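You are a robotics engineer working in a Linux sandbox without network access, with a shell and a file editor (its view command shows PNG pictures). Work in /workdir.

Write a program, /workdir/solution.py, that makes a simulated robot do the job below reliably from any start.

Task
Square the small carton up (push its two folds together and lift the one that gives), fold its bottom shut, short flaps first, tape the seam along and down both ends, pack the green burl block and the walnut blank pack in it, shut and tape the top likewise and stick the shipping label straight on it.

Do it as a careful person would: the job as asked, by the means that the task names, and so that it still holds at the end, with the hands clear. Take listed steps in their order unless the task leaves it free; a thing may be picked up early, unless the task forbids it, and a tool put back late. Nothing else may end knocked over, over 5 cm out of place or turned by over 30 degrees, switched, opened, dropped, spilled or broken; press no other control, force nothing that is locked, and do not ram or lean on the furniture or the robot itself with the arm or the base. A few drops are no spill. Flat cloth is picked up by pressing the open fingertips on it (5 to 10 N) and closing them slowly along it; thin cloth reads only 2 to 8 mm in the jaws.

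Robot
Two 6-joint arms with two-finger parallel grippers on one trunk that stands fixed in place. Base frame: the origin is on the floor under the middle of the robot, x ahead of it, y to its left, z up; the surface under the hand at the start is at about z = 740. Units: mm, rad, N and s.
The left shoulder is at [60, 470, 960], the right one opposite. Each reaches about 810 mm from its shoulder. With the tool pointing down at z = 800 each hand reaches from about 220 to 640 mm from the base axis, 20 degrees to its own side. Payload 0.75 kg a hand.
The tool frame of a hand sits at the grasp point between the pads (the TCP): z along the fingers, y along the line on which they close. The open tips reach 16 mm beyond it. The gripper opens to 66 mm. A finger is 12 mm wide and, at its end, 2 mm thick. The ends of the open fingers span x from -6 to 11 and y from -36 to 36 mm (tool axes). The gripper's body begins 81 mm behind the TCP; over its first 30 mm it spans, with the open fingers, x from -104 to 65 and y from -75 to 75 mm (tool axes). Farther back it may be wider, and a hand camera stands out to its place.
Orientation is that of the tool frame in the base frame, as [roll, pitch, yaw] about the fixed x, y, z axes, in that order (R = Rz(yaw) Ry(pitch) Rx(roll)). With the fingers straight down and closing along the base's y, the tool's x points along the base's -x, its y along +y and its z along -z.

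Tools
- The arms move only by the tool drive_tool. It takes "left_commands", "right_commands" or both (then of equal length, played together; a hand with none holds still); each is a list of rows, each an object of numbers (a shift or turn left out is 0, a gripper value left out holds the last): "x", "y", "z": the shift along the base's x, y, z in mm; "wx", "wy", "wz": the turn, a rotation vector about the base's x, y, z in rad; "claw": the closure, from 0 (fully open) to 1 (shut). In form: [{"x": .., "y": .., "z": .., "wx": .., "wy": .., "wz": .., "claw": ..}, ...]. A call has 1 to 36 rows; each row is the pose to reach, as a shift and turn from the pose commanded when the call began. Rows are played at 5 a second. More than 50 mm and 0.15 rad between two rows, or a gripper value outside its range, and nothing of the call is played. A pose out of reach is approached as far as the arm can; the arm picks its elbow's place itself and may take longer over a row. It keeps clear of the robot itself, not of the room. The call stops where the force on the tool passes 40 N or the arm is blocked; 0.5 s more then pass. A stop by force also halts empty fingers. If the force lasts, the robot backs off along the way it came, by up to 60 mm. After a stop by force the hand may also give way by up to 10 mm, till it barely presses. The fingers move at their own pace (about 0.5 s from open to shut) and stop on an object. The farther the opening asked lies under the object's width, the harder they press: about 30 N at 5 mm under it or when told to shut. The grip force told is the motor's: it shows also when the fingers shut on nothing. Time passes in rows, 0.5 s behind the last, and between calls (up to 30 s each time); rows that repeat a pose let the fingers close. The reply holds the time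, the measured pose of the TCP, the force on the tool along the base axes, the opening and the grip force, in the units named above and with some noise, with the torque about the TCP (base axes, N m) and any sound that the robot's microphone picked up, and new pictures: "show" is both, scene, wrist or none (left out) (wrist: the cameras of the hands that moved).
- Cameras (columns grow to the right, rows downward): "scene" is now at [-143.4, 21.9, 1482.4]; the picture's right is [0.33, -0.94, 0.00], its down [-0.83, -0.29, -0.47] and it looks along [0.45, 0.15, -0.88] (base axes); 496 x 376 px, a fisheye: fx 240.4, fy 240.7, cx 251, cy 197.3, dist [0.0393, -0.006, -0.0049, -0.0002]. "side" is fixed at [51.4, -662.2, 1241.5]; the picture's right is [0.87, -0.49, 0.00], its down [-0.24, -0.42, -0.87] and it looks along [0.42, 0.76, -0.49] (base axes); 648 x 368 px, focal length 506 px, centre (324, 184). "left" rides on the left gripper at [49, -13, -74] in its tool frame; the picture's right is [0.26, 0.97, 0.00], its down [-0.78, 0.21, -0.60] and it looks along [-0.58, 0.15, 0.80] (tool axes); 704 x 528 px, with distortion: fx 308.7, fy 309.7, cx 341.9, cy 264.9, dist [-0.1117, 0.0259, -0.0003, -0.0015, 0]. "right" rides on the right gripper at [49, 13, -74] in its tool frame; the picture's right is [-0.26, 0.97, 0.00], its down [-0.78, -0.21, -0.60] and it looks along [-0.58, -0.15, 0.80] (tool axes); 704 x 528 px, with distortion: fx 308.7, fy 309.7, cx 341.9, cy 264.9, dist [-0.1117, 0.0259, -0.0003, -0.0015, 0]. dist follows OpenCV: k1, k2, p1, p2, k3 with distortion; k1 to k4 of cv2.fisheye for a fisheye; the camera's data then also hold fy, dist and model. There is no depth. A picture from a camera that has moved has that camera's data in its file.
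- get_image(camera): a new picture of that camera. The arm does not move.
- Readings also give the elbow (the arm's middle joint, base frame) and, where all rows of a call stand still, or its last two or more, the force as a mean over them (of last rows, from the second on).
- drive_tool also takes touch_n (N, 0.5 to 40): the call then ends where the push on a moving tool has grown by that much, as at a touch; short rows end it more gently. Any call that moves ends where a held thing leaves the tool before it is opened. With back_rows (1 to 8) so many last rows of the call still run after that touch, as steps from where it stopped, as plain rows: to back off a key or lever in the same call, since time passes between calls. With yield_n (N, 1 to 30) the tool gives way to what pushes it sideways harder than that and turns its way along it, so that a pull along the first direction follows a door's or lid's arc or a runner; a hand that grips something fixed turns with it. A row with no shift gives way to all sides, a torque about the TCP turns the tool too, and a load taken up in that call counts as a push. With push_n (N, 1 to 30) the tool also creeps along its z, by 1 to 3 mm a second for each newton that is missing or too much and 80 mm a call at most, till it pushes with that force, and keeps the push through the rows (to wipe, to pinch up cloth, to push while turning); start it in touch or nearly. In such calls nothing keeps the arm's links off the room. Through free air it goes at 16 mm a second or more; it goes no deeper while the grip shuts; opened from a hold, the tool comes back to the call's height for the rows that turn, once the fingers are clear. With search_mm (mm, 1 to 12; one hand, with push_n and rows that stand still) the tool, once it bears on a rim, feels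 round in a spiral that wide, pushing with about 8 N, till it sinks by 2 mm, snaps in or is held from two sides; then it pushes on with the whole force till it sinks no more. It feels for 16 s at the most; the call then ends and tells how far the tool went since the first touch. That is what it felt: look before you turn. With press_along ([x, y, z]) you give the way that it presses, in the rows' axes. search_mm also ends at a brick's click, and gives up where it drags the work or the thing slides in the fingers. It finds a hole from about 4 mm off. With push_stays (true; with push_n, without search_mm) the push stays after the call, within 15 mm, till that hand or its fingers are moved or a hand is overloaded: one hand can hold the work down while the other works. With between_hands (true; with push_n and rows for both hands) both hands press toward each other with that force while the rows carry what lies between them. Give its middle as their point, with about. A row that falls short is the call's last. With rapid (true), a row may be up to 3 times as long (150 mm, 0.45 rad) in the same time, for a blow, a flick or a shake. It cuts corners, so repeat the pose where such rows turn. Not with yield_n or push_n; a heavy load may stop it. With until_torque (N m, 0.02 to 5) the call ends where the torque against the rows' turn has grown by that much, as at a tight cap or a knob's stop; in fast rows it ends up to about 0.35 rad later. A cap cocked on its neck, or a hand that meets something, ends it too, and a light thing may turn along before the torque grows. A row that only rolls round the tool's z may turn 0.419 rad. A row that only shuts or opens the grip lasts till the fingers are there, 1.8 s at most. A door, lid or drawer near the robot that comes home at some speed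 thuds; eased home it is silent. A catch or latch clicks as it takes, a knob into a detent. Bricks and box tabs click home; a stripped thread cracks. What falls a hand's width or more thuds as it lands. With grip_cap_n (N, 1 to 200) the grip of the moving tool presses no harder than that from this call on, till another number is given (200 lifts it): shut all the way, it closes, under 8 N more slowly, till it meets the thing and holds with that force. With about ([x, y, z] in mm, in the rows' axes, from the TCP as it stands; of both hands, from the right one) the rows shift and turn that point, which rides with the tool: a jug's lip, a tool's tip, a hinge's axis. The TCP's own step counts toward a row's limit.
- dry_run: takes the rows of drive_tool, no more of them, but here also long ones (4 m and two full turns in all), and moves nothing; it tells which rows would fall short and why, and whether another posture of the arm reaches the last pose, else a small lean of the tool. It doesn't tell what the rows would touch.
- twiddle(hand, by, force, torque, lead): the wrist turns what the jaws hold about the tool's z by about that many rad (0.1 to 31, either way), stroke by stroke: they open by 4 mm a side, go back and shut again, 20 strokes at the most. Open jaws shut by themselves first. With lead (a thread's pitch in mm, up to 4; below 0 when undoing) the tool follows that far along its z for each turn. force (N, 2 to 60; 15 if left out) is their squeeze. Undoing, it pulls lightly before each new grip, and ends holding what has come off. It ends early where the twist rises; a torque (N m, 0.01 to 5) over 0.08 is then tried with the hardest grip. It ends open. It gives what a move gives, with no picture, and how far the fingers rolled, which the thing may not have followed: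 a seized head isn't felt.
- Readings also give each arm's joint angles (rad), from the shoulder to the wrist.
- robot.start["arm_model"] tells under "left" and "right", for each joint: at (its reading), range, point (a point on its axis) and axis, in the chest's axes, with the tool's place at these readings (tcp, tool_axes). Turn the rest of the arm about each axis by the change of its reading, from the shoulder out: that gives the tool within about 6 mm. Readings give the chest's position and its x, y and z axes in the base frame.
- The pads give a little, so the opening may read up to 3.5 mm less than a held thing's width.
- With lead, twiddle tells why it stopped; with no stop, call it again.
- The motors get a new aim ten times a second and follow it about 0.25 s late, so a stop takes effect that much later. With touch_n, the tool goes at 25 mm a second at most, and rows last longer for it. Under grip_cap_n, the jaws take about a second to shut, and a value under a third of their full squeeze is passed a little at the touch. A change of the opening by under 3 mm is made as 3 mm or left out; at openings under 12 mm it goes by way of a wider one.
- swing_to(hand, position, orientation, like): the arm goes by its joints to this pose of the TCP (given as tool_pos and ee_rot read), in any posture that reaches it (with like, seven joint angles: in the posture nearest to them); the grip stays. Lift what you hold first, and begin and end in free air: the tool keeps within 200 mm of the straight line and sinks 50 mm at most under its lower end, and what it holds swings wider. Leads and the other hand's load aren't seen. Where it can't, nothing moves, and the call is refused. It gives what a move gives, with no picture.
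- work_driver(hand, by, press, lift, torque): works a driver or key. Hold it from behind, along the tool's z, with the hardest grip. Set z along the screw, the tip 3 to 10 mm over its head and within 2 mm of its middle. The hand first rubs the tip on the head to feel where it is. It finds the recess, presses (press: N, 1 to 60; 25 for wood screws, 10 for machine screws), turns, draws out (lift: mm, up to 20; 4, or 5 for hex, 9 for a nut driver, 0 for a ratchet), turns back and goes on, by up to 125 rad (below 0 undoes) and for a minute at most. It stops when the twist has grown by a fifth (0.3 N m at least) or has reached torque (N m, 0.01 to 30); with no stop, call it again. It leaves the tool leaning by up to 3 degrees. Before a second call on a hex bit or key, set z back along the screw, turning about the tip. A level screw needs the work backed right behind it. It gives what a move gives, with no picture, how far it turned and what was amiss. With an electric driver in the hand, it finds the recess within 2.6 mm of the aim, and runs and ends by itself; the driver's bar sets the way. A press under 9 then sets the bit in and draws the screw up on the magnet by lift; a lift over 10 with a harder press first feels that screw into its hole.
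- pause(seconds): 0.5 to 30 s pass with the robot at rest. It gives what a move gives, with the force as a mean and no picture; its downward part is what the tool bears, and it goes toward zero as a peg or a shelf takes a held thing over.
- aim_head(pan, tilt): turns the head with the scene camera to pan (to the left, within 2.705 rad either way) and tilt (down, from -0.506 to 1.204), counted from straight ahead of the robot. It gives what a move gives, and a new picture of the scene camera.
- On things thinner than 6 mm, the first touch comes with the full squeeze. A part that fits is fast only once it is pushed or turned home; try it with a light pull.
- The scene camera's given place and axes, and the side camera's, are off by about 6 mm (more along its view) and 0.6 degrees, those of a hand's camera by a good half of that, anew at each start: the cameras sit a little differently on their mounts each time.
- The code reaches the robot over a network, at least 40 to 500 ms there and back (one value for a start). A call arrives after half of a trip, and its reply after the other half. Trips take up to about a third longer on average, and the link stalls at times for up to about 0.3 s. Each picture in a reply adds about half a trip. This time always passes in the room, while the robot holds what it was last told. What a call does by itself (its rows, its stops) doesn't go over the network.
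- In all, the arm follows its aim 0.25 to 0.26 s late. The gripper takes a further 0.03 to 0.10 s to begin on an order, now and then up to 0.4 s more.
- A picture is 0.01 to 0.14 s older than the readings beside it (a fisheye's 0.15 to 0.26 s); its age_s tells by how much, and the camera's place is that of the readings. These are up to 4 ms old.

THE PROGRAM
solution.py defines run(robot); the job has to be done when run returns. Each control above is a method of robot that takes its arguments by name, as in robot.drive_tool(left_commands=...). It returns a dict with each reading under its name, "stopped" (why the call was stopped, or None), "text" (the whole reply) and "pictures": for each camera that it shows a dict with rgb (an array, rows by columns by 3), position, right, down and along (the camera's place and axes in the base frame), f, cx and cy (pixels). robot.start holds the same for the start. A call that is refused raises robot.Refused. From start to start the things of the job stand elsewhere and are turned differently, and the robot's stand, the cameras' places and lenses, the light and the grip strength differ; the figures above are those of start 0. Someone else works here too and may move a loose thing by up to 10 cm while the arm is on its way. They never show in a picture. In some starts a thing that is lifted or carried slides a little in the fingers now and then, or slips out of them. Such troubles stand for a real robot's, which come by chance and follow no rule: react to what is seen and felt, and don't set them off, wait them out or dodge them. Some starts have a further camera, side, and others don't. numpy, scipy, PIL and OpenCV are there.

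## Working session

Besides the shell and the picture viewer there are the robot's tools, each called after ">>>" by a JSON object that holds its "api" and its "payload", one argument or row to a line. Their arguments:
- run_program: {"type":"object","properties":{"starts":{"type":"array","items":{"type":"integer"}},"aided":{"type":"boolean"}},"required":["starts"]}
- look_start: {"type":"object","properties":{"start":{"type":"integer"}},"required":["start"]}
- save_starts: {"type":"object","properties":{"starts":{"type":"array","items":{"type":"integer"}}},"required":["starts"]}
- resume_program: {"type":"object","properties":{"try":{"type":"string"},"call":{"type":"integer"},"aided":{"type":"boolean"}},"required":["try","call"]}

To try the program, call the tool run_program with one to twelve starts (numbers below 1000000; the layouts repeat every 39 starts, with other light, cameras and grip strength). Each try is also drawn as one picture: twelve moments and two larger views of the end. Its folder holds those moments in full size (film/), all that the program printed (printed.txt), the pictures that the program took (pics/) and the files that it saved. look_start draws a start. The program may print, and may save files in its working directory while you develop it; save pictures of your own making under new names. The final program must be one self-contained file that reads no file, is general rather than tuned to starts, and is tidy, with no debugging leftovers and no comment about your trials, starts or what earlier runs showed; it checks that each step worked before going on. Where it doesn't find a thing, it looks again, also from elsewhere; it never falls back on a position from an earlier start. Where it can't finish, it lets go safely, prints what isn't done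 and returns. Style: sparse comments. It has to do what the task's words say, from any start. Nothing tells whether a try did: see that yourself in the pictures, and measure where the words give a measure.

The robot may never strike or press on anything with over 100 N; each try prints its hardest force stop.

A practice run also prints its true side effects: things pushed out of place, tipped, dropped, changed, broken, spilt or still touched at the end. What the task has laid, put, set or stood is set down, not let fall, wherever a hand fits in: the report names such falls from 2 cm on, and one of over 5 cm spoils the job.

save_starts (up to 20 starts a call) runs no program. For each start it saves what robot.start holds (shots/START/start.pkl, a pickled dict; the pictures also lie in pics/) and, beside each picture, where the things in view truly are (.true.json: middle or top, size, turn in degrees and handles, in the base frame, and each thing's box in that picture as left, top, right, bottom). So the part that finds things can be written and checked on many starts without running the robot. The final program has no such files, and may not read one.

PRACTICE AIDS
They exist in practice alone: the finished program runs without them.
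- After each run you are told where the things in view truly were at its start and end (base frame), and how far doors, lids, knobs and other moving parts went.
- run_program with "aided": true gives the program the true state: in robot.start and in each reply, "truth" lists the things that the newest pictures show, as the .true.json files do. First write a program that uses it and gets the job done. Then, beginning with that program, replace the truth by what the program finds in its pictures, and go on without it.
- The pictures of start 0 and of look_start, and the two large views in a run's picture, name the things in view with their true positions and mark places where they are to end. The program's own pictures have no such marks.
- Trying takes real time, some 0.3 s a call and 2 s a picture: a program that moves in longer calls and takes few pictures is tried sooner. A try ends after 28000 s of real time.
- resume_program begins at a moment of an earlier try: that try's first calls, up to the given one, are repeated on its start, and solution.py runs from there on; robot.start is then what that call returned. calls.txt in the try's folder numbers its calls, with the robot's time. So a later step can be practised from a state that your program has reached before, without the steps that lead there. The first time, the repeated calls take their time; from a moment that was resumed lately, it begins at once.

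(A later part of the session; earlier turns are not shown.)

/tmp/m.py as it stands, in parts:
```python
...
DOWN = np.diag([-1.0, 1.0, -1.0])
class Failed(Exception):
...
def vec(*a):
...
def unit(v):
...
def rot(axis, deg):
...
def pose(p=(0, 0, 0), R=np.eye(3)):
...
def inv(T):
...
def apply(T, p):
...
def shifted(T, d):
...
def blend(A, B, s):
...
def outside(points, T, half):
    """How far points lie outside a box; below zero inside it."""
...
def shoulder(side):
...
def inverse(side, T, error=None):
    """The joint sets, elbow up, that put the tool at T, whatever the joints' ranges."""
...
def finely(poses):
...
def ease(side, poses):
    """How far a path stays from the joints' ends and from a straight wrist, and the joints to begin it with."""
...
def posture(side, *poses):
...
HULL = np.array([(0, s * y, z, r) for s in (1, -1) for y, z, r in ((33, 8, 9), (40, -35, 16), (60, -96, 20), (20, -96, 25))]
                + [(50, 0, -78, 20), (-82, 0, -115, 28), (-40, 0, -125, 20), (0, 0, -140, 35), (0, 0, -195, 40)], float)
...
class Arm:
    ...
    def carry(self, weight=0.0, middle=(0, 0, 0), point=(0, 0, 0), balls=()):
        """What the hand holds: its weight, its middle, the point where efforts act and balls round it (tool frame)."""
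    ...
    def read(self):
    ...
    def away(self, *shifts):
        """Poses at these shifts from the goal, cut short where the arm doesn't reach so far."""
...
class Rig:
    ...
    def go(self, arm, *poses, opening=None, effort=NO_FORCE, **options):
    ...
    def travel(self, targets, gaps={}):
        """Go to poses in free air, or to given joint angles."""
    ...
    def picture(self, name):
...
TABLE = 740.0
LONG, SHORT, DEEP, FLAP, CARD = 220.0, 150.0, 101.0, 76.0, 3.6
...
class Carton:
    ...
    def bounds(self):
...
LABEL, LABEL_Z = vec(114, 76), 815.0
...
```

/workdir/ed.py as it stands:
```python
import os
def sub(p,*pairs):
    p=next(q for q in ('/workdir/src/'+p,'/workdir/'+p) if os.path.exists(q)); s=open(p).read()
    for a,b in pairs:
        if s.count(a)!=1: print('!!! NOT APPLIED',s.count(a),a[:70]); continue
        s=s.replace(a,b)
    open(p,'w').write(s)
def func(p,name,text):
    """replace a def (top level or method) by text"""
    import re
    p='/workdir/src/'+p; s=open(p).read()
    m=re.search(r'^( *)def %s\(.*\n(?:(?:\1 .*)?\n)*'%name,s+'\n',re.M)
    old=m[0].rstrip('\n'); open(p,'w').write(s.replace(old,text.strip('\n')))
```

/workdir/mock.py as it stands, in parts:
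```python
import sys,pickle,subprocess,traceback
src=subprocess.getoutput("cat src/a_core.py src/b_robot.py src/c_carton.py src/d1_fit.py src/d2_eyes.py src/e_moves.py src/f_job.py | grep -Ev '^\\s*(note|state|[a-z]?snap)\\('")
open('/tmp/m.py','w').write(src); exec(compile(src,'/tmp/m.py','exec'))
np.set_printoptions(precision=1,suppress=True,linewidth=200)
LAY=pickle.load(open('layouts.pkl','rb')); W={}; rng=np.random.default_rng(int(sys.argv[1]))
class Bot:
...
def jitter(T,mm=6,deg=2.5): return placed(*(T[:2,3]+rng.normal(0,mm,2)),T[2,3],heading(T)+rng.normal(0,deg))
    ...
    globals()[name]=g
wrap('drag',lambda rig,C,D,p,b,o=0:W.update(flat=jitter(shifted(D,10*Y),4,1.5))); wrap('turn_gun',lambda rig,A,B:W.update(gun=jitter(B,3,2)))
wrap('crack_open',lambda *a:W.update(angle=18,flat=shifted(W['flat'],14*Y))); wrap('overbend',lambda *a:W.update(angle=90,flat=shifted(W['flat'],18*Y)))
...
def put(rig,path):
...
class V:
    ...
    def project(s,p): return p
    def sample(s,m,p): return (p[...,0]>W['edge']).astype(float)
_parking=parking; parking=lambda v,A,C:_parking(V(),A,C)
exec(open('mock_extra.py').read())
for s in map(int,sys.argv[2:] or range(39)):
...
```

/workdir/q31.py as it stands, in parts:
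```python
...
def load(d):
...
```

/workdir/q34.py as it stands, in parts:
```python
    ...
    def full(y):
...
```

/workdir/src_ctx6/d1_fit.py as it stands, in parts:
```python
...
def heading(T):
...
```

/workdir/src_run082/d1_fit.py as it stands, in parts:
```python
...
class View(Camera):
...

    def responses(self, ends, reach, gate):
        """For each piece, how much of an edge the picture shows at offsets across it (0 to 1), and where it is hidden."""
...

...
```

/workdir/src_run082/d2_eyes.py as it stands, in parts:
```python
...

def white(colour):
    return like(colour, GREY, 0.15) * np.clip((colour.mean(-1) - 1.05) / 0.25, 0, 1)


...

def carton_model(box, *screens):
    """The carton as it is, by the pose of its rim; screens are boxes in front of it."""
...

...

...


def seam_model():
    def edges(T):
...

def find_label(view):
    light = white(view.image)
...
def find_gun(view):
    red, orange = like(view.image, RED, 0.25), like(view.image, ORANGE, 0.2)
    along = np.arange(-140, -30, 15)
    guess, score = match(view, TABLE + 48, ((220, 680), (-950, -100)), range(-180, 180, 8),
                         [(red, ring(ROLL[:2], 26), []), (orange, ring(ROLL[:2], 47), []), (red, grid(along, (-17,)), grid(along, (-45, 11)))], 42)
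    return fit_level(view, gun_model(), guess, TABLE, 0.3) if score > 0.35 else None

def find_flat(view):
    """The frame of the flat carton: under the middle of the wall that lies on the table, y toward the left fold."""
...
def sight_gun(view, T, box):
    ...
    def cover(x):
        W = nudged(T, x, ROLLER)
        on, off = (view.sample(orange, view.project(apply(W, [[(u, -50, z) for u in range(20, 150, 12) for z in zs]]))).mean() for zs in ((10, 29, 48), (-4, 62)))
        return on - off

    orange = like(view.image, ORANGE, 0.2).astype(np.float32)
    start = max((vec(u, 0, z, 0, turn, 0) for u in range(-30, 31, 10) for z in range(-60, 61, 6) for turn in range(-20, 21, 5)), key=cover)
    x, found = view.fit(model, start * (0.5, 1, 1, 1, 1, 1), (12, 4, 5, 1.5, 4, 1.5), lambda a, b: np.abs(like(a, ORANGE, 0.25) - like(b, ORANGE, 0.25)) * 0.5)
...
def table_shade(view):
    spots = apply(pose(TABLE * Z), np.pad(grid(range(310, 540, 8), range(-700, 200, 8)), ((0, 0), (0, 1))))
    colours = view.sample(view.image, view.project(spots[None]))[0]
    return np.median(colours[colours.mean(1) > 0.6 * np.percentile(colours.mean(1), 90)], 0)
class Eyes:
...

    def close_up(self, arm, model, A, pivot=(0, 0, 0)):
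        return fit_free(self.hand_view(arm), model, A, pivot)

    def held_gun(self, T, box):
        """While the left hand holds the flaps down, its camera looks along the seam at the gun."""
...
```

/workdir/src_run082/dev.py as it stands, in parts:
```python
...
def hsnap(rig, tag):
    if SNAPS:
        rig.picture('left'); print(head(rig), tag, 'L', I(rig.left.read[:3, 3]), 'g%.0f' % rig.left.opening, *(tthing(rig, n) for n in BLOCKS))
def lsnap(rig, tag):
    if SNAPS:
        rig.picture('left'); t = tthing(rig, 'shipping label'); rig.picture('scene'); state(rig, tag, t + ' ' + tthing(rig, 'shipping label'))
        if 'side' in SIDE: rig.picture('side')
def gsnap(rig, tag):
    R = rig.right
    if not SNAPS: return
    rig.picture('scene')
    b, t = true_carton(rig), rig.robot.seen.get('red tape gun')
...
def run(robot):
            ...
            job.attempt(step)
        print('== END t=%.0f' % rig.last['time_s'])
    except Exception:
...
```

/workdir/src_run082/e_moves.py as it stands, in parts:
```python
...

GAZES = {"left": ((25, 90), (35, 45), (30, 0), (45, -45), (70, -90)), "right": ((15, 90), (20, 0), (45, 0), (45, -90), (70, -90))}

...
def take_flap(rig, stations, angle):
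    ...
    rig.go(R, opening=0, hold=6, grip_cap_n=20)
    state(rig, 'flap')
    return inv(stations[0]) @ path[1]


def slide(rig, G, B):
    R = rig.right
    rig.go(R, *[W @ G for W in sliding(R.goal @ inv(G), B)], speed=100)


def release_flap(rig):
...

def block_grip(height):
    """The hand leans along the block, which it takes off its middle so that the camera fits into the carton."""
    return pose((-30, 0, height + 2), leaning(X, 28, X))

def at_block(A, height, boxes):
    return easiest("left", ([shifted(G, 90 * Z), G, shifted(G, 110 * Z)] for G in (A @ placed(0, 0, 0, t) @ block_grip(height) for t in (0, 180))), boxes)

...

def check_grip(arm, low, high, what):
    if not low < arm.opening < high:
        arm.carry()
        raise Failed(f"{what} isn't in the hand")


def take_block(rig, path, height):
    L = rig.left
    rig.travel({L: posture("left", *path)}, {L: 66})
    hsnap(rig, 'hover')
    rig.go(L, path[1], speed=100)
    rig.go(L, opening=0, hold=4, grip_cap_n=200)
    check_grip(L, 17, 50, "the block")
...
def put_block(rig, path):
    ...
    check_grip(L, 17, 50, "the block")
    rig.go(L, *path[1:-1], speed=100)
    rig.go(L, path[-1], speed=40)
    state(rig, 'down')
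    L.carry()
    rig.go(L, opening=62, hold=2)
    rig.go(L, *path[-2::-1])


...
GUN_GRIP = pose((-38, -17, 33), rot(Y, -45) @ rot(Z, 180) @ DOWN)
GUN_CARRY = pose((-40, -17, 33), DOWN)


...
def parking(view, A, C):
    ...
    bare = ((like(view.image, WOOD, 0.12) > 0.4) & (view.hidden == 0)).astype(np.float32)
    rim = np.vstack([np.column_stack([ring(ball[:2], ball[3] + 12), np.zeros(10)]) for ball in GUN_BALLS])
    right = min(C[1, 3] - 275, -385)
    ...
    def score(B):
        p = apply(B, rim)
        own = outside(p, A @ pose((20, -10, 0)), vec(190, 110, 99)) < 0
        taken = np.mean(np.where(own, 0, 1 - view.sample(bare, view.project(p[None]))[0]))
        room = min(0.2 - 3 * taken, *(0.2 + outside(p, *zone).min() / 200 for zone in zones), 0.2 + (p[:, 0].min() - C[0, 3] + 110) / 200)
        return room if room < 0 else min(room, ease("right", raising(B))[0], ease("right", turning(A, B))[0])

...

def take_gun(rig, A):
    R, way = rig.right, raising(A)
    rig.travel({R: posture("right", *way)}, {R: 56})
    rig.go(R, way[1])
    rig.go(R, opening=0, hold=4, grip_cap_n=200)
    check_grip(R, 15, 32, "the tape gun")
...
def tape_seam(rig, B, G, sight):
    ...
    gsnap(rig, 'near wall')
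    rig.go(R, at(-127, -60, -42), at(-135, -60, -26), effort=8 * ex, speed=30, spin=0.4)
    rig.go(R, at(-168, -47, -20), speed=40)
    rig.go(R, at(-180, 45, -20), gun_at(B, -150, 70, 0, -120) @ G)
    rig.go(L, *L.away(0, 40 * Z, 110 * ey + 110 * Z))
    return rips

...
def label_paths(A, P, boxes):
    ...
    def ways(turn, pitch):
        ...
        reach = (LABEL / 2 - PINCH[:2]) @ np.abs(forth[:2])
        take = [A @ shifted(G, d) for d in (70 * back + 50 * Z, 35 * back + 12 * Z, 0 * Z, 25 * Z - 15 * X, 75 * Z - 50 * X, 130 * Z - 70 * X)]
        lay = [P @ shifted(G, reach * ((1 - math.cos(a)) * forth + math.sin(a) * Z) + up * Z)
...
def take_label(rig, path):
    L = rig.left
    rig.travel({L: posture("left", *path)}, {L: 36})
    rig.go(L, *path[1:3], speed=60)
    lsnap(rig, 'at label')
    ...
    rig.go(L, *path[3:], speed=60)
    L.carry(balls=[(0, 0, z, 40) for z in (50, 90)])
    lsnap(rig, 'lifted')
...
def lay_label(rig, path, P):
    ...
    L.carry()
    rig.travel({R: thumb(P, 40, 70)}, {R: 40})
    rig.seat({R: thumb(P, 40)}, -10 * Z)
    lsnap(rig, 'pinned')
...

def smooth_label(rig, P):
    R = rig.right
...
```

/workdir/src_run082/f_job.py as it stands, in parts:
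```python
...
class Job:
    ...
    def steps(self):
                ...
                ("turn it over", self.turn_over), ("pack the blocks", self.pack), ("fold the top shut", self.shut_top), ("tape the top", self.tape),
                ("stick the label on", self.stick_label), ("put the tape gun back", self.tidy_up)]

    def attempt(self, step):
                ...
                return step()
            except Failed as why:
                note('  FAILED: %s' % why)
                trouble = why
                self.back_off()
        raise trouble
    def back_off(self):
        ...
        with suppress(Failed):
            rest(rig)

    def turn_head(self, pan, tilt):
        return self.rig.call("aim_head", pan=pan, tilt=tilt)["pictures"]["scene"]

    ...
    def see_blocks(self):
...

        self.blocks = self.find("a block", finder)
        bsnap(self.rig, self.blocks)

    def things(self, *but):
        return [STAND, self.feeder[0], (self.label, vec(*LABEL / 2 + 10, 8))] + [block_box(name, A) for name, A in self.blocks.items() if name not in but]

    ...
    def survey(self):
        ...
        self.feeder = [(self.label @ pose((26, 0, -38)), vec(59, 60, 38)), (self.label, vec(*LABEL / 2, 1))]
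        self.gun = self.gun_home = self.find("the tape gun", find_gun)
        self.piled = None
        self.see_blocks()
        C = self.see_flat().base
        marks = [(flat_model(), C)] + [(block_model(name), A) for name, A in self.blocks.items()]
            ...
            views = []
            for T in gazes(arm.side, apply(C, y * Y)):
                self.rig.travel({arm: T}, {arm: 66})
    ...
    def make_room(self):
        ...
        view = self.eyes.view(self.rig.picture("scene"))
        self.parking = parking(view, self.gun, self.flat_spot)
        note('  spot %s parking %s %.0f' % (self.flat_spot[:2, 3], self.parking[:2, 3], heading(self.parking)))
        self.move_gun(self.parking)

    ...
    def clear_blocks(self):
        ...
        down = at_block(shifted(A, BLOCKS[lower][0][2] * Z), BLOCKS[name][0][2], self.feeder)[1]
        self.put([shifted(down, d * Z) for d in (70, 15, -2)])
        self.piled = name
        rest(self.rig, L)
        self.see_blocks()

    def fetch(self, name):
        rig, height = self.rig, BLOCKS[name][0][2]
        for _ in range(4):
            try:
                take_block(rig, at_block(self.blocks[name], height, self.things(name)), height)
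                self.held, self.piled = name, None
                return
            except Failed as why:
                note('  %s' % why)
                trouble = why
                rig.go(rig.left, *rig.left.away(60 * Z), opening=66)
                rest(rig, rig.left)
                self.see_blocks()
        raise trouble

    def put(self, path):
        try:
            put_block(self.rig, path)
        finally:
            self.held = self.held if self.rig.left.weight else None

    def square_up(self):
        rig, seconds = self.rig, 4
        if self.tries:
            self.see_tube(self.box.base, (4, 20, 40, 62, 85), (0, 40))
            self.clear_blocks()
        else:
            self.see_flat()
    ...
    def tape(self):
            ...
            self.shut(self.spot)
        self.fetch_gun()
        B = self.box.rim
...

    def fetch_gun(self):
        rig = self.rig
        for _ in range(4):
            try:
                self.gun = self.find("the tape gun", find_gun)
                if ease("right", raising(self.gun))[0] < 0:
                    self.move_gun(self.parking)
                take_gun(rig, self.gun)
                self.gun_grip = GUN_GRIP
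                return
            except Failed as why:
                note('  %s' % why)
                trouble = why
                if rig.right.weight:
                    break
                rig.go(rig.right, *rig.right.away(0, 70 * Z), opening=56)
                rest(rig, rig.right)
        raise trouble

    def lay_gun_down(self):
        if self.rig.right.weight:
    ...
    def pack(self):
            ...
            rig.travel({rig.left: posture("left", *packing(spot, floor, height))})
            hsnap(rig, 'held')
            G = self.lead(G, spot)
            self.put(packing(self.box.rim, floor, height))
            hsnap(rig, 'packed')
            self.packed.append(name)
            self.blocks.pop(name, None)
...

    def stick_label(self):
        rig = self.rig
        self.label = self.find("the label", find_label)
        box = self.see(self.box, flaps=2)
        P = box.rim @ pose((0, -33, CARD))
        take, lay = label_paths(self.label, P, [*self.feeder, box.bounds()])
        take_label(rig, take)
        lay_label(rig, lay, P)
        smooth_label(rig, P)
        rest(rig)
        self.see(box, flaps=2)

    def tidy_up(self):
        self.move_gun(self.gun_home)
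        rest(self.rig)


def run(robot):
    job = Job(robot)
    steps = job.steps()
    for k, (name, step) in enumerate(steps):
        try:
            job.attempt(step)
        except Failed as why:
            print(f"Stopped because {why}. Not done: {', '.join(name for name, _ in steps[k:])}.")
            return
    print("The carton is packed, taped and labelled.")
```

View /workdir/v/m.png

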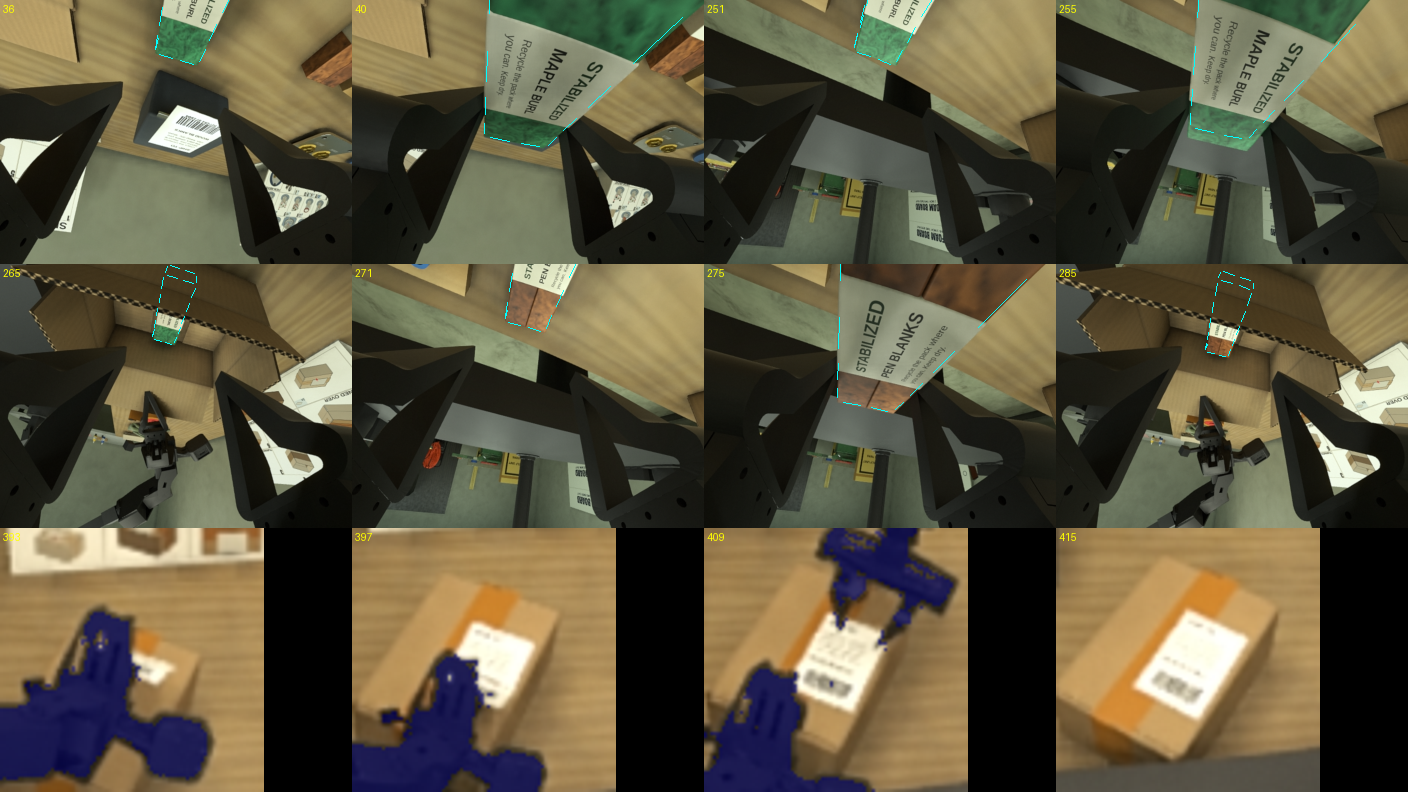

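```bash
cd /workdir && cat > /tmp/e.py <<'E'
import sys; sys.path.insert(0,'/workdir')
from ed import *
sub('d1_fit.py',('''    def responses(self''','''    def shows(self, points, test):
        """The share of these points, as far as they are in sight, whose colour passes the test."""
        px = self.project(np.reshape(points, (1, -1, 3)))
        seen = self.sample(self.hidden, px, 1) < 0.5
        return np.sum(seen * (test(self.sample(self.image, px)) > 0.3)) / max(seen.sum(), seen.size / 3)

    def responses(self'''))
sub('d2_eyes.py',
('''def white(colour):''','''def on(T, points, z=0.0):
    return apply(T, np.column_stack([points, np.full(len(points), z)]))


def orange(colour):
    return like(colour, ORANGE, 0.2)


def white(colour):'''),
("    red, orange = like(view.image, RED, 0.25), like(view.image, ORANGE, 0.2)\n    along = np.arange(-140, -30, 15)\n","    red, along = like(view.image, RED, 0.25), np.arange(-140, -30, 15)\n"),
("((220, 680), (-950, -100))","((200, 780), (-980, 60))"),
("(orange, ring(ROLL[:2], 47), [])","(orange(view.image), ring(ROLL[:2], 47), [])"),
('''        on, off = (view.sample(orange, view.project(apply(W, [[(u, -50, z) for u in range(20, 150, 12) for z in zs]]))).mean() for zs in ((10, 29, 48), (-4, 62)))
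        return on - off

    orange = like(view.image, ORANGE, 0.2).astype(np.float32)
''','''        inner, outer = (view.sample(tape, view.project(apply(W, [[(u, -50, z) for u in range(20, 150, 12) for z in zs]]))).mean() for zs in ((10, 29, 48), (-4, 62)))
        return inner - outer

    tape = orange(view.image).astype(np.float32)
'''),
("    spots = apply(pose(TABLE * Z), np.pad(grid(range(310, 540, 8), range(-700, 200, 8)), ((0, 0), (0, 1))))\n","    spots = on(np.eye(4), grid(range(310, 540, 8), range(-700, 200, 8)), TABLE)\n"),
('''def find_label(view):''','''def block_seen_at(view, name, A):
    size, shade, width = BLOCKS[name]
    end = grid(size[0] / 2 - vec(22, 14, 6), (-15, 0, 15))
    shares = [view.shows(on(A, s * end, size[2]), lambda colour: like(colour, shade, 1.6 * width) * (like(colour, WOOD, 0.08) < 0.5)) for s in (1, -1)]
    note('   block shows', I(np.array(shares) * 100))
    return min(shares) > 0.6


def find_label(view):'''),
('''def find_flat(view):''','''def gun_seen_at(view, A):
    shares = view.shows(on(A, ring(ROLL[:2], 47), 53), orange), view.shows(on(A, ring(ROLL[:2], 24), 54), lambda colour: like(colour, RED, 0.3))
    note('   gun shows', I(np.array(shares) * 100))
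    return min(shares) > 0.6


def tape_shares(view, box):
    """How much of the far end, of the seam and of the near end is seen to be taped."""
    ends = [[(s * (LONG / 2 + CARD), y, z) for y in (-8, 0, 8) for z in (-12, -20, -28, -36)] for s in (1, -1)]
    seam = [(x, y, CARD) for x in range(-100, 101, 10) for y in (-7, 7)]
    return [view.shows(apply(box.rim, points), orange) for points in (ends[0], seam, ends[1])]


def find_flat(view):'''),
('''    def close_up(self, arm, model, A, pivot=(0, 0, 0)):
        return fit_free(self.hand_view(arm), model, A, pivot)

''',''))
s=open('src/d2_eyes.py').read(); a=s.index('def carton_model'); b=s.index('def seam_model'); open('src/d2_eyes.py','w').write(s[:a]+s[b:])

func('e_moves.py','gazes','''
def gazes(side, p, boxes):
    """Poses, with the wrist bent in many ways, in which a hand's camera looks at the point p."""
    home = unit((shoulder(side) - p) * (1, 1, 0))
    aims = [p + back * home + up * Z for up in (0, 35) for back in (0, 40, 80)]
    paths = [easiest(side, ([tip(q, tilted(side, *angles), (-62, 0, 237))] * 2 for q in aims), boxes) for angles in GAZES[side]]
    return [path[0] for path in paths if comfort({side: path}, boxes) > 0]
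''')
sub('e_moves.py',
("(45, -45), (70, -90))","(45, -45), (62, -90))"),
('''def check_grip(arm, low, high, what):
    if not low < arm.opening < high:
        arm.carry()
        raise Failed(f"{what} isn't in the hand")


''',''),
('''GAZES = ''','''def check_grip(arm, low, high, what):
    if not low < arm.opening < high:
        arm.carry()
        raise Failed(f"{what} isn't in the hand")


GAZES = '''),
("    state(rig, 'flap')\n","    state(rig, 'flap')\n    check_grip(R, 0.8, 12, \"the flap\")\n"),
("sliding(R.goal @ inv(G), B)], speed=100)\n","sliding(R.goal @ inv(G), B)], speed=100)\n    check_grip(R, 0.8, 12, \"the flap\")\n"),
('''    return easiest("left", ([shifted(G, 90 * Z), G, shifted(G, 110 * Z)] for G in (A @ placed(0, 0, 0, t) @ block_grip(height) for t in (0, 180))), boxes)''',
'''    grips = (A @ placed(0, 0, 0, turn) @ block_grip(height) for turn in (0, 180))
    return easiest("left", ([G @ pose(-125 * Z), G, shifted(G, 110 * Z)] for G in grips), boxes)'''),
('''    rig.travel({L: posture("left", *path)}, {L: 66})
    hsnap(rig, 'hover')
    rig.go(L, path[1], speed=100)
''','''    rig.go(L, path[1], speed=80)
'''),
('''    state(rig, 'down')
    L.carry()
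''','''    state(rig, 'down')
    if (L.read - L.goal)[2, 3] > 14:
        raise Failed("the block is caught on something")
    L.carry()
'''),
("    rig.go(L, *path[1:-1], speed=100)\n    rig.go(L, path[-1], speed=40)","    rig.go(L, *path[1:-1], speed=85)\n    rig.go(L, path[-1], speed=40)"),
("    rim = np.vstack([np.column_stack([ring(ball[:2], ball[3] + 12), np.zeros(10)]) for ball in GUN_BALLS])","    rim = np.vstack([ring(ball[:2], ball[3] + 12) for ball in GUN_BALLS])"),
("        p = apply(B, rim)\n","        p = on(B, rim)\n"),
('ease("right", turning(A, B))[0])','ease("right", next(turnings(A, B)))[0])'),
('''    R, way = rig.right, raising(A)
    rig.travel({R: posture("right", *way)}, {R: 56})
    rig.go(R, way[1])
''','''    R = rig.right
    rig.go(R, way[1], opening=58, speed=80)
'''),("def take_gun(rig, A):","def take_gun(rig, way):"),
('''    rig.go(R, at(-127, -60, -42), at(-135, -60, -26), effort=8 * ex, speed=30, spin=0.4)
    rig.go(R, at(-168, -47, -20), speed=40)
''','''    rig.go(R, at(-127, -60, -42), at(-135, -60, -26), effort=8 * ex, speed=30, spin=0.4)
    for x, z, lean in ((-168, -47, -20), (-170, -55, -5), (-175, -62, 8)):
        if not any("snap" in s for s in rig.sounds) or lean == -20:
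            rig.go(R, at(x, z, lean), speed=40)
'''),
("(70 * back + 50 * Z, 35 * back + 12 * Z, 0 * Z,","(70 * back + 50 * Z, 35 * back + 14 * Z, 5 * Z,"),
("{L: 36})\n    rig.go(L, *path[1:3]","{L: 42})\n    rig.go(L, *path[1:3]"),
("    L.carry(balls=[(0, 0, z, 40)","    L.carry(0.01, balls=[(0, 0, z, 40)"),
("rig.travel({R: thumb(P, 40, 70)}, {R: 40})\n    rig.seat({R: thumb(P, 40)}, -10 * Z)","rig.travel({R: thumb(P, 42, 70)}, {R: 44})\n    rig.go(R, thumb(P, 42, 16))\n    rig.seat({R: thumb(P, 42)}, -10 * Z)"),
)
func('e_moves.py','turning','''
def turnings(A, B):
    """Ways of sliding the lying gun from A to B."""
    turn = heading(B) - heading(A)
    for lean, roll, by in product((0, -35, 30), (0, 180), (turn, turn - math.copysign(360, turn))):
        a, b = (T @ pose((-40 - 20 * (lean > 0), -17, 33), rot(Y, lean) @ rot(Z, roll) @ DOWN) for T in (A, B))
        way = [pose(a[:3, 3] + s * (b - a)[:3, 3] + 5 * Z, rot(Z, s * by) @ a[:3, :3]) for s in np.linspace(0, 1, 7)]
        yield [shifted(a, 95 * Z), a, *way, b, shifted(b, 80 * Z)]
''')
func('e_moves.py','turn_gun','''
def turn_gun(rig, way):
    R = rig.right
    rig.go(R, way[1], opening=60, speed=80)
    rig.go(R, opening=0, hold=4, grip_cap_n=200)
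    check_grip(R, 15, 32, "the tape gun")
    rig.go(R, *way[2:-1], effort=2 * Z, speed=120)
    rig.go(R, opening=50, hold=2)
    rig.go(R, way[-1])
''')
sub('e_moves.py',("GUN_CARRY = pose((-40, -17, 33), DOWN)\n",""))
func('e_moves.py','smooth_label','''
def press_label(rig, P):
    R = rig.right
    for x in (14, -14, -44):
        rig.go(R, R.goal, shifted(R.goal, 16 * Z), thumb(P, x, 16))
        rig.seat({R: thumb(P, x)}, -10 * Z, short=3)
    rig.go(R, *R.away(0, 60 * Z))
''')

func('f_job.py','move_gun','''
    def hover(self, arm, finder, planner, checker):
        """Take a hand to the beginning of its path to a thing, and make sure that nobody has moved the thing meanwhile."""
        A = finder()
        for _ in range(3):
            path = planner(A)
            self.rig.travel({arm: posture(arm.side, *path)}, {arm: 66})
            if checker(self.eyes.hand_view(arm), A):
                return path
            rest(self.rig, arm)
            before, A = A, finder()
            if near(before, A, 6, 4):
                break
        path = planner(A)
        self.rig.travel({arm: posture(arm.side, *path)})
        return path

    def see_gun(self):
        return self.find("the tape gun", find_gun)

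    def move_gun(self, goal):
        rig = self.rig
        turn_gun(rig, self.hover(rig.right, self.see_gun, lambda A: easiest("right", turnings(A, goal), [GROUND]), gun_seen_at))
        rest(rig, rig.right)
        if not near(self.see_gun(), goal, 30, 15):
            raise Failed("the tape gun isn't where it was to go")
''')
func('f_job.py','fetch','''
    def fetch(self, name):
        rig, height = self.rig, BLOCKS[name][0][2]
        for _ in range(4):
            try:
                self.way_back = self.hover(rig.left, lambda: self.see_blocks()[name], lambda A: at_block(A, height, self.things(name)),
                                           lambda view, A: block_seen_at(view, name, A))
                take_block(rig, self.way_back, height)
                self.held = name
                return
            except Failed as why:
                note('  retry: %s' % why)
                trouble = why
                rig.go(rig.left, *rig.left.away(0, 60 * Z), opening=66)
                rest(rig, rig.left)
        raise trouble
''')
func('f_job.py','fetch_gun','''
    def fetch_gun(self):
        rig = self.rig
        for _ in range(4):
            gun = self.see_gun()
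            try:
                if ease("right", raising(gun))[0] < 0:
                    self.move_gun(self.parking)
                take_gun(rig, self.hover(rig.right, self.see_gun, raising, gun_seen_at))
                self.gun_grip = GUN_GRIP
                return
            except Failed as why:
                note('  retry: %s' % why)
                trouble = why
                if rig.right.weight:
                    break
                rig.go(rig.right, *rig.right.away(0, 70 * Z), opening=56)
                rest(rig, rig.right)
        raise trouble
''')
func('f_job.py','stick_label','''
    def stick_label(self):
        rig, L = self.rig, self.rig.left
        box = self.see(self.box, flaps=2)
        if not L.weight and not near(box.rim, self.top_spot(), 45, 14):
            self.shove(self.top_spot())
        P = self.box.rim @ LABEL_SPOT
        if L.weight or not (self.tries and self.label_at(self.eyes.view(rig.picture("scene")), P) is not None):
            self.label = self.label if L.weight else self.find("the label", find_label)
            take, lay = label_paths(self.label, P, [*self.feeder, self.box.bounds()])
            if not L.weight:
                self.way_back = take[4:1:-2]
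                take_label(rig, take)
            rig.travel({L: posture("left", *lay)})
            if self.label_at(self.eyes.view(rig.picture("scene")), self.label) is not None:
                L.carry()
                raise Failed("the label stayed on the feeder")
            lay_label(rig, lay, P)
        else:
            rig.travel({rig.right: thumb(P, 42, 40)}, {rig.right: 44})
        press_label(rig, P)
        rest(rig)
        P = self.see(self.box, flaps=2).rim @ LABEL_SPOT
        A = self.find("the label on the carton", lambda view: self.label_at(view, P))
        note('  label', I((inv(P) @ A)[:2, 3]), '%.1f' % heading(inv(P) @ A))
        if not near(A, P, 25, 8):
            raise Failed("the label lies askew")

    @staticmethod
    def label_at(view, P):
        A = fit_level(view, label_model(), (*P[:2, 3], heading(P)), P[2, 3], 0.4, (8, 8, 6))
        return A if A is not None and view.shows(on(A, grid((-52, 0, 20, 52), (-32, 0, 32))), white) > 0.4 else None
''')
sub('f_job.py',
("STAND = ","GROUND = pose((0, 0, TABLE - 50)), vec(2000, 2000, 50)\nLABEL_SPOT = pose((0, -30, CARD))\nSTAND = "),
('''        self.blocks = self.find("a block", finder)
        bsnap(self.rig, self.blocks)
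''','''        self.blocks = self.find("a block", finder)
        self.piled = next((name for name, A in self.blocks.items() if A[2, 3] > TABLE), self.piled if self.held else None)
        bsnap(self.rig, self.blocks)
        return self.blocks
'''),
('self.gun = self.gun_home = self.find("the tape gun", find_gun)','self.gun_home = self.see_gun()'),
("parking(view, self.gun, self.flat_spot)","parking(view, self.see_gun(), self.flat_spot)"),
("apply(C, y * Y)):","apply(C, y * Y), self.things()):"),
('''        rest(rig)
        self.see(self.box, flaps=2)

    def sight''','''        rest(rig, rig.left)
        self.check_tape()

    def check_tape(self):
        """The head sees the seam and the near end; the right hand looks at the far end."""
        rig = self.rig
        box = self.see(self.box, flaps=2)
        _, seam, near_end = tape_shares(self.eyes.view(rig.picture("scene")), box)
        rig.travel({rig.right: behind(box.rim)}, {rig.right: 66})
        far_end = tape_shares(self.eyes.hand_view(rig.right), box)[0]
        rest(rig, rig.right)
        note('  tape %.2f %.2f %.2f' % (far_end, seam, near_end))
        if min(far_end, near_end) < 0.5 or seam < 0.8:
            raise Failed("the tape doesn't cover the seam and both ends")

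    def sight'''),
('''                self.see_blocks()
                self.fetch(self.piled or next(iter(self.blocks)))''','''                self.see_blocks()
                self.fetch(self.piled or next(iter(self.blocks)))'''),
("            self.put(packing(self.box.rim, floor, height))\n            hsnap(rig, 'packed')\n","            self.put(packing(self.box.rim @ pose((0, 0, 9, -9, 0)[self.tries] * Y), floor, height))\n            hsnap(rig, 'packed')\n"),
("            hsnap(rig, 'held')\n",""),
('''        self.move_gun(self.gun_home)
        rest(self.rig)
''','''        self.move_gun(self.gun_home)

    def let_go(self):
        """Put what the left hand still holds back where it came from."""
        rig, L = self.rig, self.rig.left
        if L.weight:
            over, down = self.way_back[:2]
            rig.travel({L: posture("left", over, down)})
            rig.go(L, down, speed=60)
            L.carry()
            rig.go(L, down, down, down @ pose(-60 * Z), opening=60)
            rest(rig)
'''),
('''        except Failed as why:
            print(''','''        except Failed as why:
            with suppress(Failed):
                job.let_go()
            print('''))
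sub('e_moves.py',('''PINCH = ''','''def behind(B):
    """A pose in which the right hand's camera looks back at the carton's far end."""
    poses = (B @ pose((110, 0, 0), rot(Z, turn)) @ pose((45, 0, 70), rot(Z, 180) @ DOWN) for turn in (-25, -45, 0, -60))
    return best(poses, lambda T: ease("right", [T])[0])


PINCH = '''))
sub('dev.py',("        rig.picture('left'); print(head(rig), tag, 'L'","        print(head(rig), tag, 'L'"),
("rig.picture('left'); t = tthing(rig, 'shipping label'); rig.picture('scene'); state(rig, tag, t + ' ' + tthing(rig, 'shipping label'))\n        if 'side' in SIDE: rig.picture('side')","state(rig, tag, tthing(rig, 'shipping label'))"),
("    rig.picture('scene')\n    b, t","    b, t"),
("        print('== END t=%.0f' % rig.last['time_s'])","        print('== END t=%.0f' % rig.last['time_s'], tbox(rig))"))
open('mock_extra.py','a').write('''
gun_seen_at=lambda *a:True; block_seen_at=lambda *a:True; tape_shares=lambda *a:(1,1,1)
Job.label_at=staticmethod(lambda v,P:P if P[2,3]>830 else None)
_turnings=turnings
def turnings(A,B): W['goal']=B; return _turnings(A,B)
''')
sub('mock.py',("lambda rig,A,B:W.update(gun=jitter(B,3,2))","lambda rig,way:W.update(gun=jitter(W['goal'],3,2))"))
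E
python3 /tmp/e.py && ./mk.sh 1 11 && time ./mockall.sh > /tmp/all.txt; ./mf.sh 'FAIL|Error|survey|check_tape|hover|label|take_block'
```

```text
0 feeder left pack/take_block 2; tongue left pack/take_block -7
2 feeder left pack/take_block 2
5 tongue left pack/take_block -7
9 P tongue left pack/take_block 2
14 feeder left pack/take_block 0; tongue left pack/take_block -9
18 margin left stick_label/travel 2
21 margin left pack/hover/travel -1; margin left pack/take_block -2
22 P tongue left make_room/clear_blocks/take_block -11; feeder left make_room/clear_blocks/take_block -0
23 tongue left pack/take_block -11
27 FAIL the left hand can't reach [ 237. -135. 1028.] in shut_bottom/shut/fold_short_flaps/approach
29 P margin left pack/hover/travel -3; margin left pack/take_block -4
35 P tongue left make_room/clear_blocks/take_block -0
real	1m54.002s
user	3m34.976s
sys	0m1.094s
```

```bash
cd /workdir && python3 - <<'E'
import sys; sys.path.insert(0,'/workdir')
from ed import *
sub('f_job.py',("self.piled if self.held else None)","None)"),("        self.put([shifted(down, d * Z) for d in (70, 15, -2)])\n        self.piled = name\n","        self.piled = name\n        self.put([shifted(down, d * Z) for d in (70, 15, -2)])\n"))
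from plib import *
exec(open('src/f_job.py').read())
LAY=pickle.load(open('layouts.pkl','rb'))
for s in range(39):
    W=LAY[s]; j=Job.__new__(Job); j.label=W['label']; j.blocks=W['blocks']; j.feeder=[(j.label @ pose((26, 0, -38)), vec(59, 60, 38)), (j.label, vec(*LABEL / 2, 1))]
    for n,A in j.blocks.items():
        h=BLOCKS[n][0][2]; p=at_block(A,h,j.things(n)); c=comfort({'left':p},j.things(n))
        fp=footprint(*block_box(n,A)); fp[:,2]=815; dl=outside(fp,j.label,vec(57,38,50)).min()
        if c<0.02 or dl<8:
            o=[]
            for t in (0,180):
                G=A@placed(0,0,0,t)@block_grip(h); P=[G@pose(-125*Z),G,shifted(G,110*Z)]
                D=np.array([outside(apply(T,HULL[:,:3]),*j.feeder[1])-HULL[:,3] for T in finely(P)]); i,k=np.unravel_index(D.argmin(),D.shape)
                o.append('ease %.2f/%.2f tongue %.0f step%d ball%s'%(ease('left',P)[0],ease('left',P[1:])[0],D.min(),i,HULL[k,:3].astype(int)))
            print(s,n[:3],'%.2f'%c,'rel',apply(inv(j.label),A[:3,3])[:2].round(),round(heading(inv(j.label)@A)),'blk-label %.0f'%dl,*o,sep=' | ')
E
```

```text
0 | wal | 0.30 | rel | [-93.  63.] | -75 | blk-label -2 | ease 0.30/0.30 tongue 3 step4 ball[ 50   0 -78] | ease 0.30/0.30 tongue 5 step6 ball[ 0 33  8]
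21 | wal | -0.18 | rel | [-167.   71.] | -42 | blk-label 47 | ease -0.02/-0.02 tongue 45 step3 ball[ 50   0 -78] | ease -0.54/-0.54 tongue 64 step6 ball[ 0 33  8]
22 | gre | 0.23 | rel | [-91.  -8.] | -75 | blk-label 4 | ease -9.00/0.00 tongue -9 step4 ball[  0 -40 -35] | ease 0.30/0.30 tongue -9 step4 ball[  0  40 -35]
27 | wal | -0.04 | rel | [-53. 191.] | -69 | blk-label 84 | ease -0.00/-0.00 tongue 72 step2 ball[ 50   0 -78] | ease -0.11/-0.11 tongue 102 step6 ball[  0 -33   8]
29 | wal | -0.37 | rel | [-172.   89.] | -23 | blk-label 61 | ease -0.04/-0.04 tongue 44 step3 ball[ 50   0 -78] | ease -0.04/-0.04 tongue 89 step6 ball[  0 -33   8]
31 | wal | 0.30 | rel | [-131.   29.] | 20 | blk-label 5 | ease 0.30/0.30 tongue 8 step3 ball[ 50   0 -78] | ease 0.30/0.30 tongue 25 step6 ball[  0 -33   8]
```

```bash
cd /workdir && cat > /tmp/a.py <<'E'
import sys; sys.path.insert(0,'/workdir')
from plib import *
exec(open('src/f_job.py').read())
LAY=pickle.load(open('layouts.pkl','rb'))
for s in range(39):
    W=LAY[s]; j=Job.__new__(Job); j.label=W['label']; j.blocks=W['blocks']; j.feeder=[(j.label @ pose((26, 0, -38)), vec(59, 60, 38)), (j.label, vec(*LABEL / 2, 1))]
    for n,A in j.blocks.items():
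        h=BLOCKS[n][0][2]; p=at_block(A,h,j.things(n)); c=comfort({'left':p},j.things(n))
        D=min((outside(apply(blend(a,b,t),HULL[:,:3]),*j.feeder[1])-HULL[:,3]).min() for a,b in zip(p,p[1:]) for t in np.linspace(0,1,12))
        o=[m for m in j.blocks if m!=n][0]
        E=(outside(apply(p[1],HULL[:,:3]),*block_box(o,j.blocks[o]))-HULL[:,3]).min()
        if c<0.12 or D<6 or E<3:
            print(s,n[:3],'c %.2f tongue %.0f other %.0f'%(c,D,E),A[:2,3].round(),round(heading(A)),'label',j.label[:2,3].round(),round(heading(j.label)),'other',j.blocks[o][:2,3].round(),round(heading(j.blocks[o])),'edge',W['edge'])
            if c<0.12:
              for t in (0,180):
                G=A@placed(0,0,0,t)@block_grip(h); print('    ',*[np.round(inverse('left',T)[0],2).tolist() for T in (G,shifted(G,110*Z)) if inverse('left',T)])
E
python3 /tmp/a.py
```

```text
0 wal c 0.30 tongue -8 other 33 [454. 294.] -75 label [547. 231.] 0 other [359. 233.] -78 edge 250
2 wal c 0.25 tongue 5 other 63 [489. 310.] 76 label [596. 250.] 20 other [455. 148.] 54 edge 250
5 wal c 0.10 tongue -10 other 38 [500. 262.] 75 label [605. 240.] 0 other [532. 128.] -17 edge 300
     [0.31, 0.77, 1.51, 0.62, 0.94, -1.91] [0.31, 0.56, 1.47, 0.54, 1.15, -1.76]
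     [0.57, 0.83, 1.38, -0.51, 1.14, 2.14] [0.57, 0.63, 1.34, -0.48, 1.36, 2.02]
7 wal c 0.09 tongue 28 other 87 [395. 255.] -49 label [547. 206.] -25 other [342. 103.] -26 edge 200
     [0.61, 0.72, 1.61, -0.12, 1.29, 2.96] [0.61, 0.5, 1.57, -0.11, 1.55, 2.93]
     [0.52, 0.47, 2.15, 1.24, 0.17, -1.54] [0.52, 0.17, 2.11, 0.39, 0.43, -0.66]
9 wal c 0.10 tongue 0 other 54 [518. 152.] -67 label [635. 156.] 12 other [395. 119.] -73 edge 300
    
     [0.54, 0.83, 1.37, 0.51, 0.6, -1.01] [0.54, 0.64, 1.32, 0.39, 0.81, -0.85]
14 wal c 0.15 tongue -15 other 112 [487. 288.] 75 label [575. 227.] 2 other [326. 163.] -74 edge 250
15 wal c 0.10 tongue 21 other 119 [356. 288.] -13 label [511. 251.] -24 other [418.  87.] 0 edge 250
     [0.5, 0.6, 1.86, 0.14, 1.16, -2.95] [0.5, 0.36, 1.81, 0.13, 1.44, -2.91]
     [0.62, 0.39, 2.35, -1.82, 0.19, 2.17] [0.62, 0.04, 2.3, -0.49, 0.39, 0.81]
20 gre c 0.04 tongue 92 other 75 [311. 202.] -59 label [522. 292.] 4 other [335. 360.] 14 edge 200
     [0.85, 0.62, 1.76, -0.09, 1.24, 3.01] [0.85, 0.4, 1.7, -0.08, 1.52, 2.99]
     [0.77, 0.37, 2.28, 1.48, 0.12, -1.7] [0.77, 0.06, 2.22, 0.3, 0.41, -0.51]
21 wal c -0.18 tongue 44 other 67 [345. 288.] -40 label [514. 223.] 2 other [350. 142.] 14 edge 250
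     [0.59, 0.59, 1.89, -0.06, 1.15, 3.07] [0.59, 0.34, 1.84, -0.05, 1.44, 3.05]
     [0.54, 0.37, 2.39, 2.5, 0.13, -2.65] [0.54, 0.0, 2.34, 0.24, 0.32, -0.37]
22 gre c 0.23 tongue -15 other 62 [403.  56.] -77 label [494.  61.] -2 other [362. 178.] 21 edge 200
23 gre c 0.23 tongue -15 other 71 [478. 152.] 83 label [575. 149.] -16 other [354. 194.] 53 edge 250
24 wal c 0.06 tongue 36 other 79 [410. 302.] -39 label [554. 204.] -28 other [365. 160.] -11 edge 250
     [0.48, 0.7, 1.66, -0.1, 1.27, 2.99] [0.48, 0.48, 1.62, -0.09, 1.53, 2.97]
     [0.4, 0.45, 2.2, 1.4, 0.13, -1.65] [0.4, 0.14, 2.15, 0.34, 0.4, -0.56]
25 wal c 0.11 tongue 12 other 44 [457. 201.] -88 label [584. 183.] -15 other [377.  74.] 17 edge 250
     [0.69, 0.88, 1.27, -0.37, 1.34, 2.45] [0.69, 0.69, 1.22, -0.36, 1.56, 2.37]
     [0.48, 0.68, 1.69, 0.74, 0.65, -1.62] [0.48, 0.46, 1.64, 0.57, 0.87, -1.39]
26 wal c 0.06 tongue 43 other 109 [380. 227.] -22 label [519. 173.] -10 other [462.  43.] 1 edge 200
     [0.61, 0.73, 1.59, 0.11, 1.3, -2.97] [0.61, 0.51, 1.55, 0.11, 1.56, -2.94]
     [0.7, 0.47, 2.14, -1.19, 0.16, 1.47] [0.7, 0.18, 2.1, -0.36, 0.42, 0.61]
27 wal c -0.04 tongue 71 other 64 [388. 264.] -40 label [527. 123.] 29 other [369. 130.] 3 edge 200
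     [0.58, 0.7, 1.66, -0.06, 1.27, 3.05] [0.58, 0.48, 1.62, -0.06, 1.54, 3.04]
     [0.53, 0.45, 2.21, 1.48, 0.08, -1.63] [0.53, 0.14, 2.16, 0.21, 0.37, -0.34]
29 wal c -0.37 tongue 44 other 61 [393. 247.] -29 label [555. 140.] -6 other [364. 122.] 7 edge 250
     [0.58, 0.73, 1.59, 0.04, 1.31, -3.09] [0.58, 0.52, 1.55, 0.03, 1.57, -3.08]
     [0.61, 0.47, 2.15, -0.97, 0.06, 1.06] [0.61, 0.17, 2.11, -0.13, 0.38, 0.21]
34 wal c 0.05 tongue 114 other 46 [351. 203.] -30 label [606. 128.] 5 other [321.  84.] 28 edge 200
     [0.71, 0.71, 1.62, 0.09, 1.29, -3.0] [0.71, 0.5, 1.58, 0.09, 1.55, -2.98]
     [0.78, 0.46, 2.17, -1.29, 0.13, 1.52] [0.78, 0.16, 2.13, -0.32, 0.4, 0.52]
35 gre c 0.30 tongue 1 other 83 [396. -19.] -82 label [513.   1.] -27 other [357. 135.] 6 edge 250
```

```bash
cd /workdir && python3 - <<'E'
import sys; sys.path.insert(0,'/workdir')
from ed import *
sub('e_moves.py',("def block_grip(height):","def block_grip(height, lean=28):"),("leaning(X, 28, X))","leaning(X, lean, X))"),
("@ block_grip(height) for turn in (0, 180))","@ block_grip(height, lean) for lean in (28, 19) for turn in (0, 180))"),
("G, shifted(G, 110 * Z)] for G in grips","G, shifted(G, 110 * Z - 20 * X)] for G in grips"))
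E
cat > s.sh <<'E'
#!/bin/bash
# s.sh RUN: one short report per try
cd /workdir; for d in runs/$1*; do echo "## ${d#runs/} $(grep calibrated $d/out.txt | sed 's/.*\] \(\[[0-9 ]*\]\) \[[0-9 ]*\]$/\1/' | tr '\n' ' ') cracks $(grep -c '\] arc' $d/out.txt)"
grep -E '^==|FAILED|retry|not seen|EXC|STOPPED|reach|thud|rips|  tape|  label' $d/out.txt | grep -v 'left the tool' | sed -E 's/^== ([0-9]+) .*call ([0-9]+) t=.*/|\1@\2/; s/stopped in row [0-9]+ //; s/^ +//' | cut -c1-${2:-110} | uniq | tr '\n' ' ' | cut -c1-1100; echo; done
E
chmod +x s.sh; ./mk.sh 1 11; python3 mock.py 1 21 29 27
```

```text
21 
29 P margin right shut_top/shut/fold_short_flaps/approach/travel 3;
27  margin left shut_bottom/shut/fold_short_flaps -2; margin right shut_top/shut/fold_short_flaps/approach/travel 3;
```

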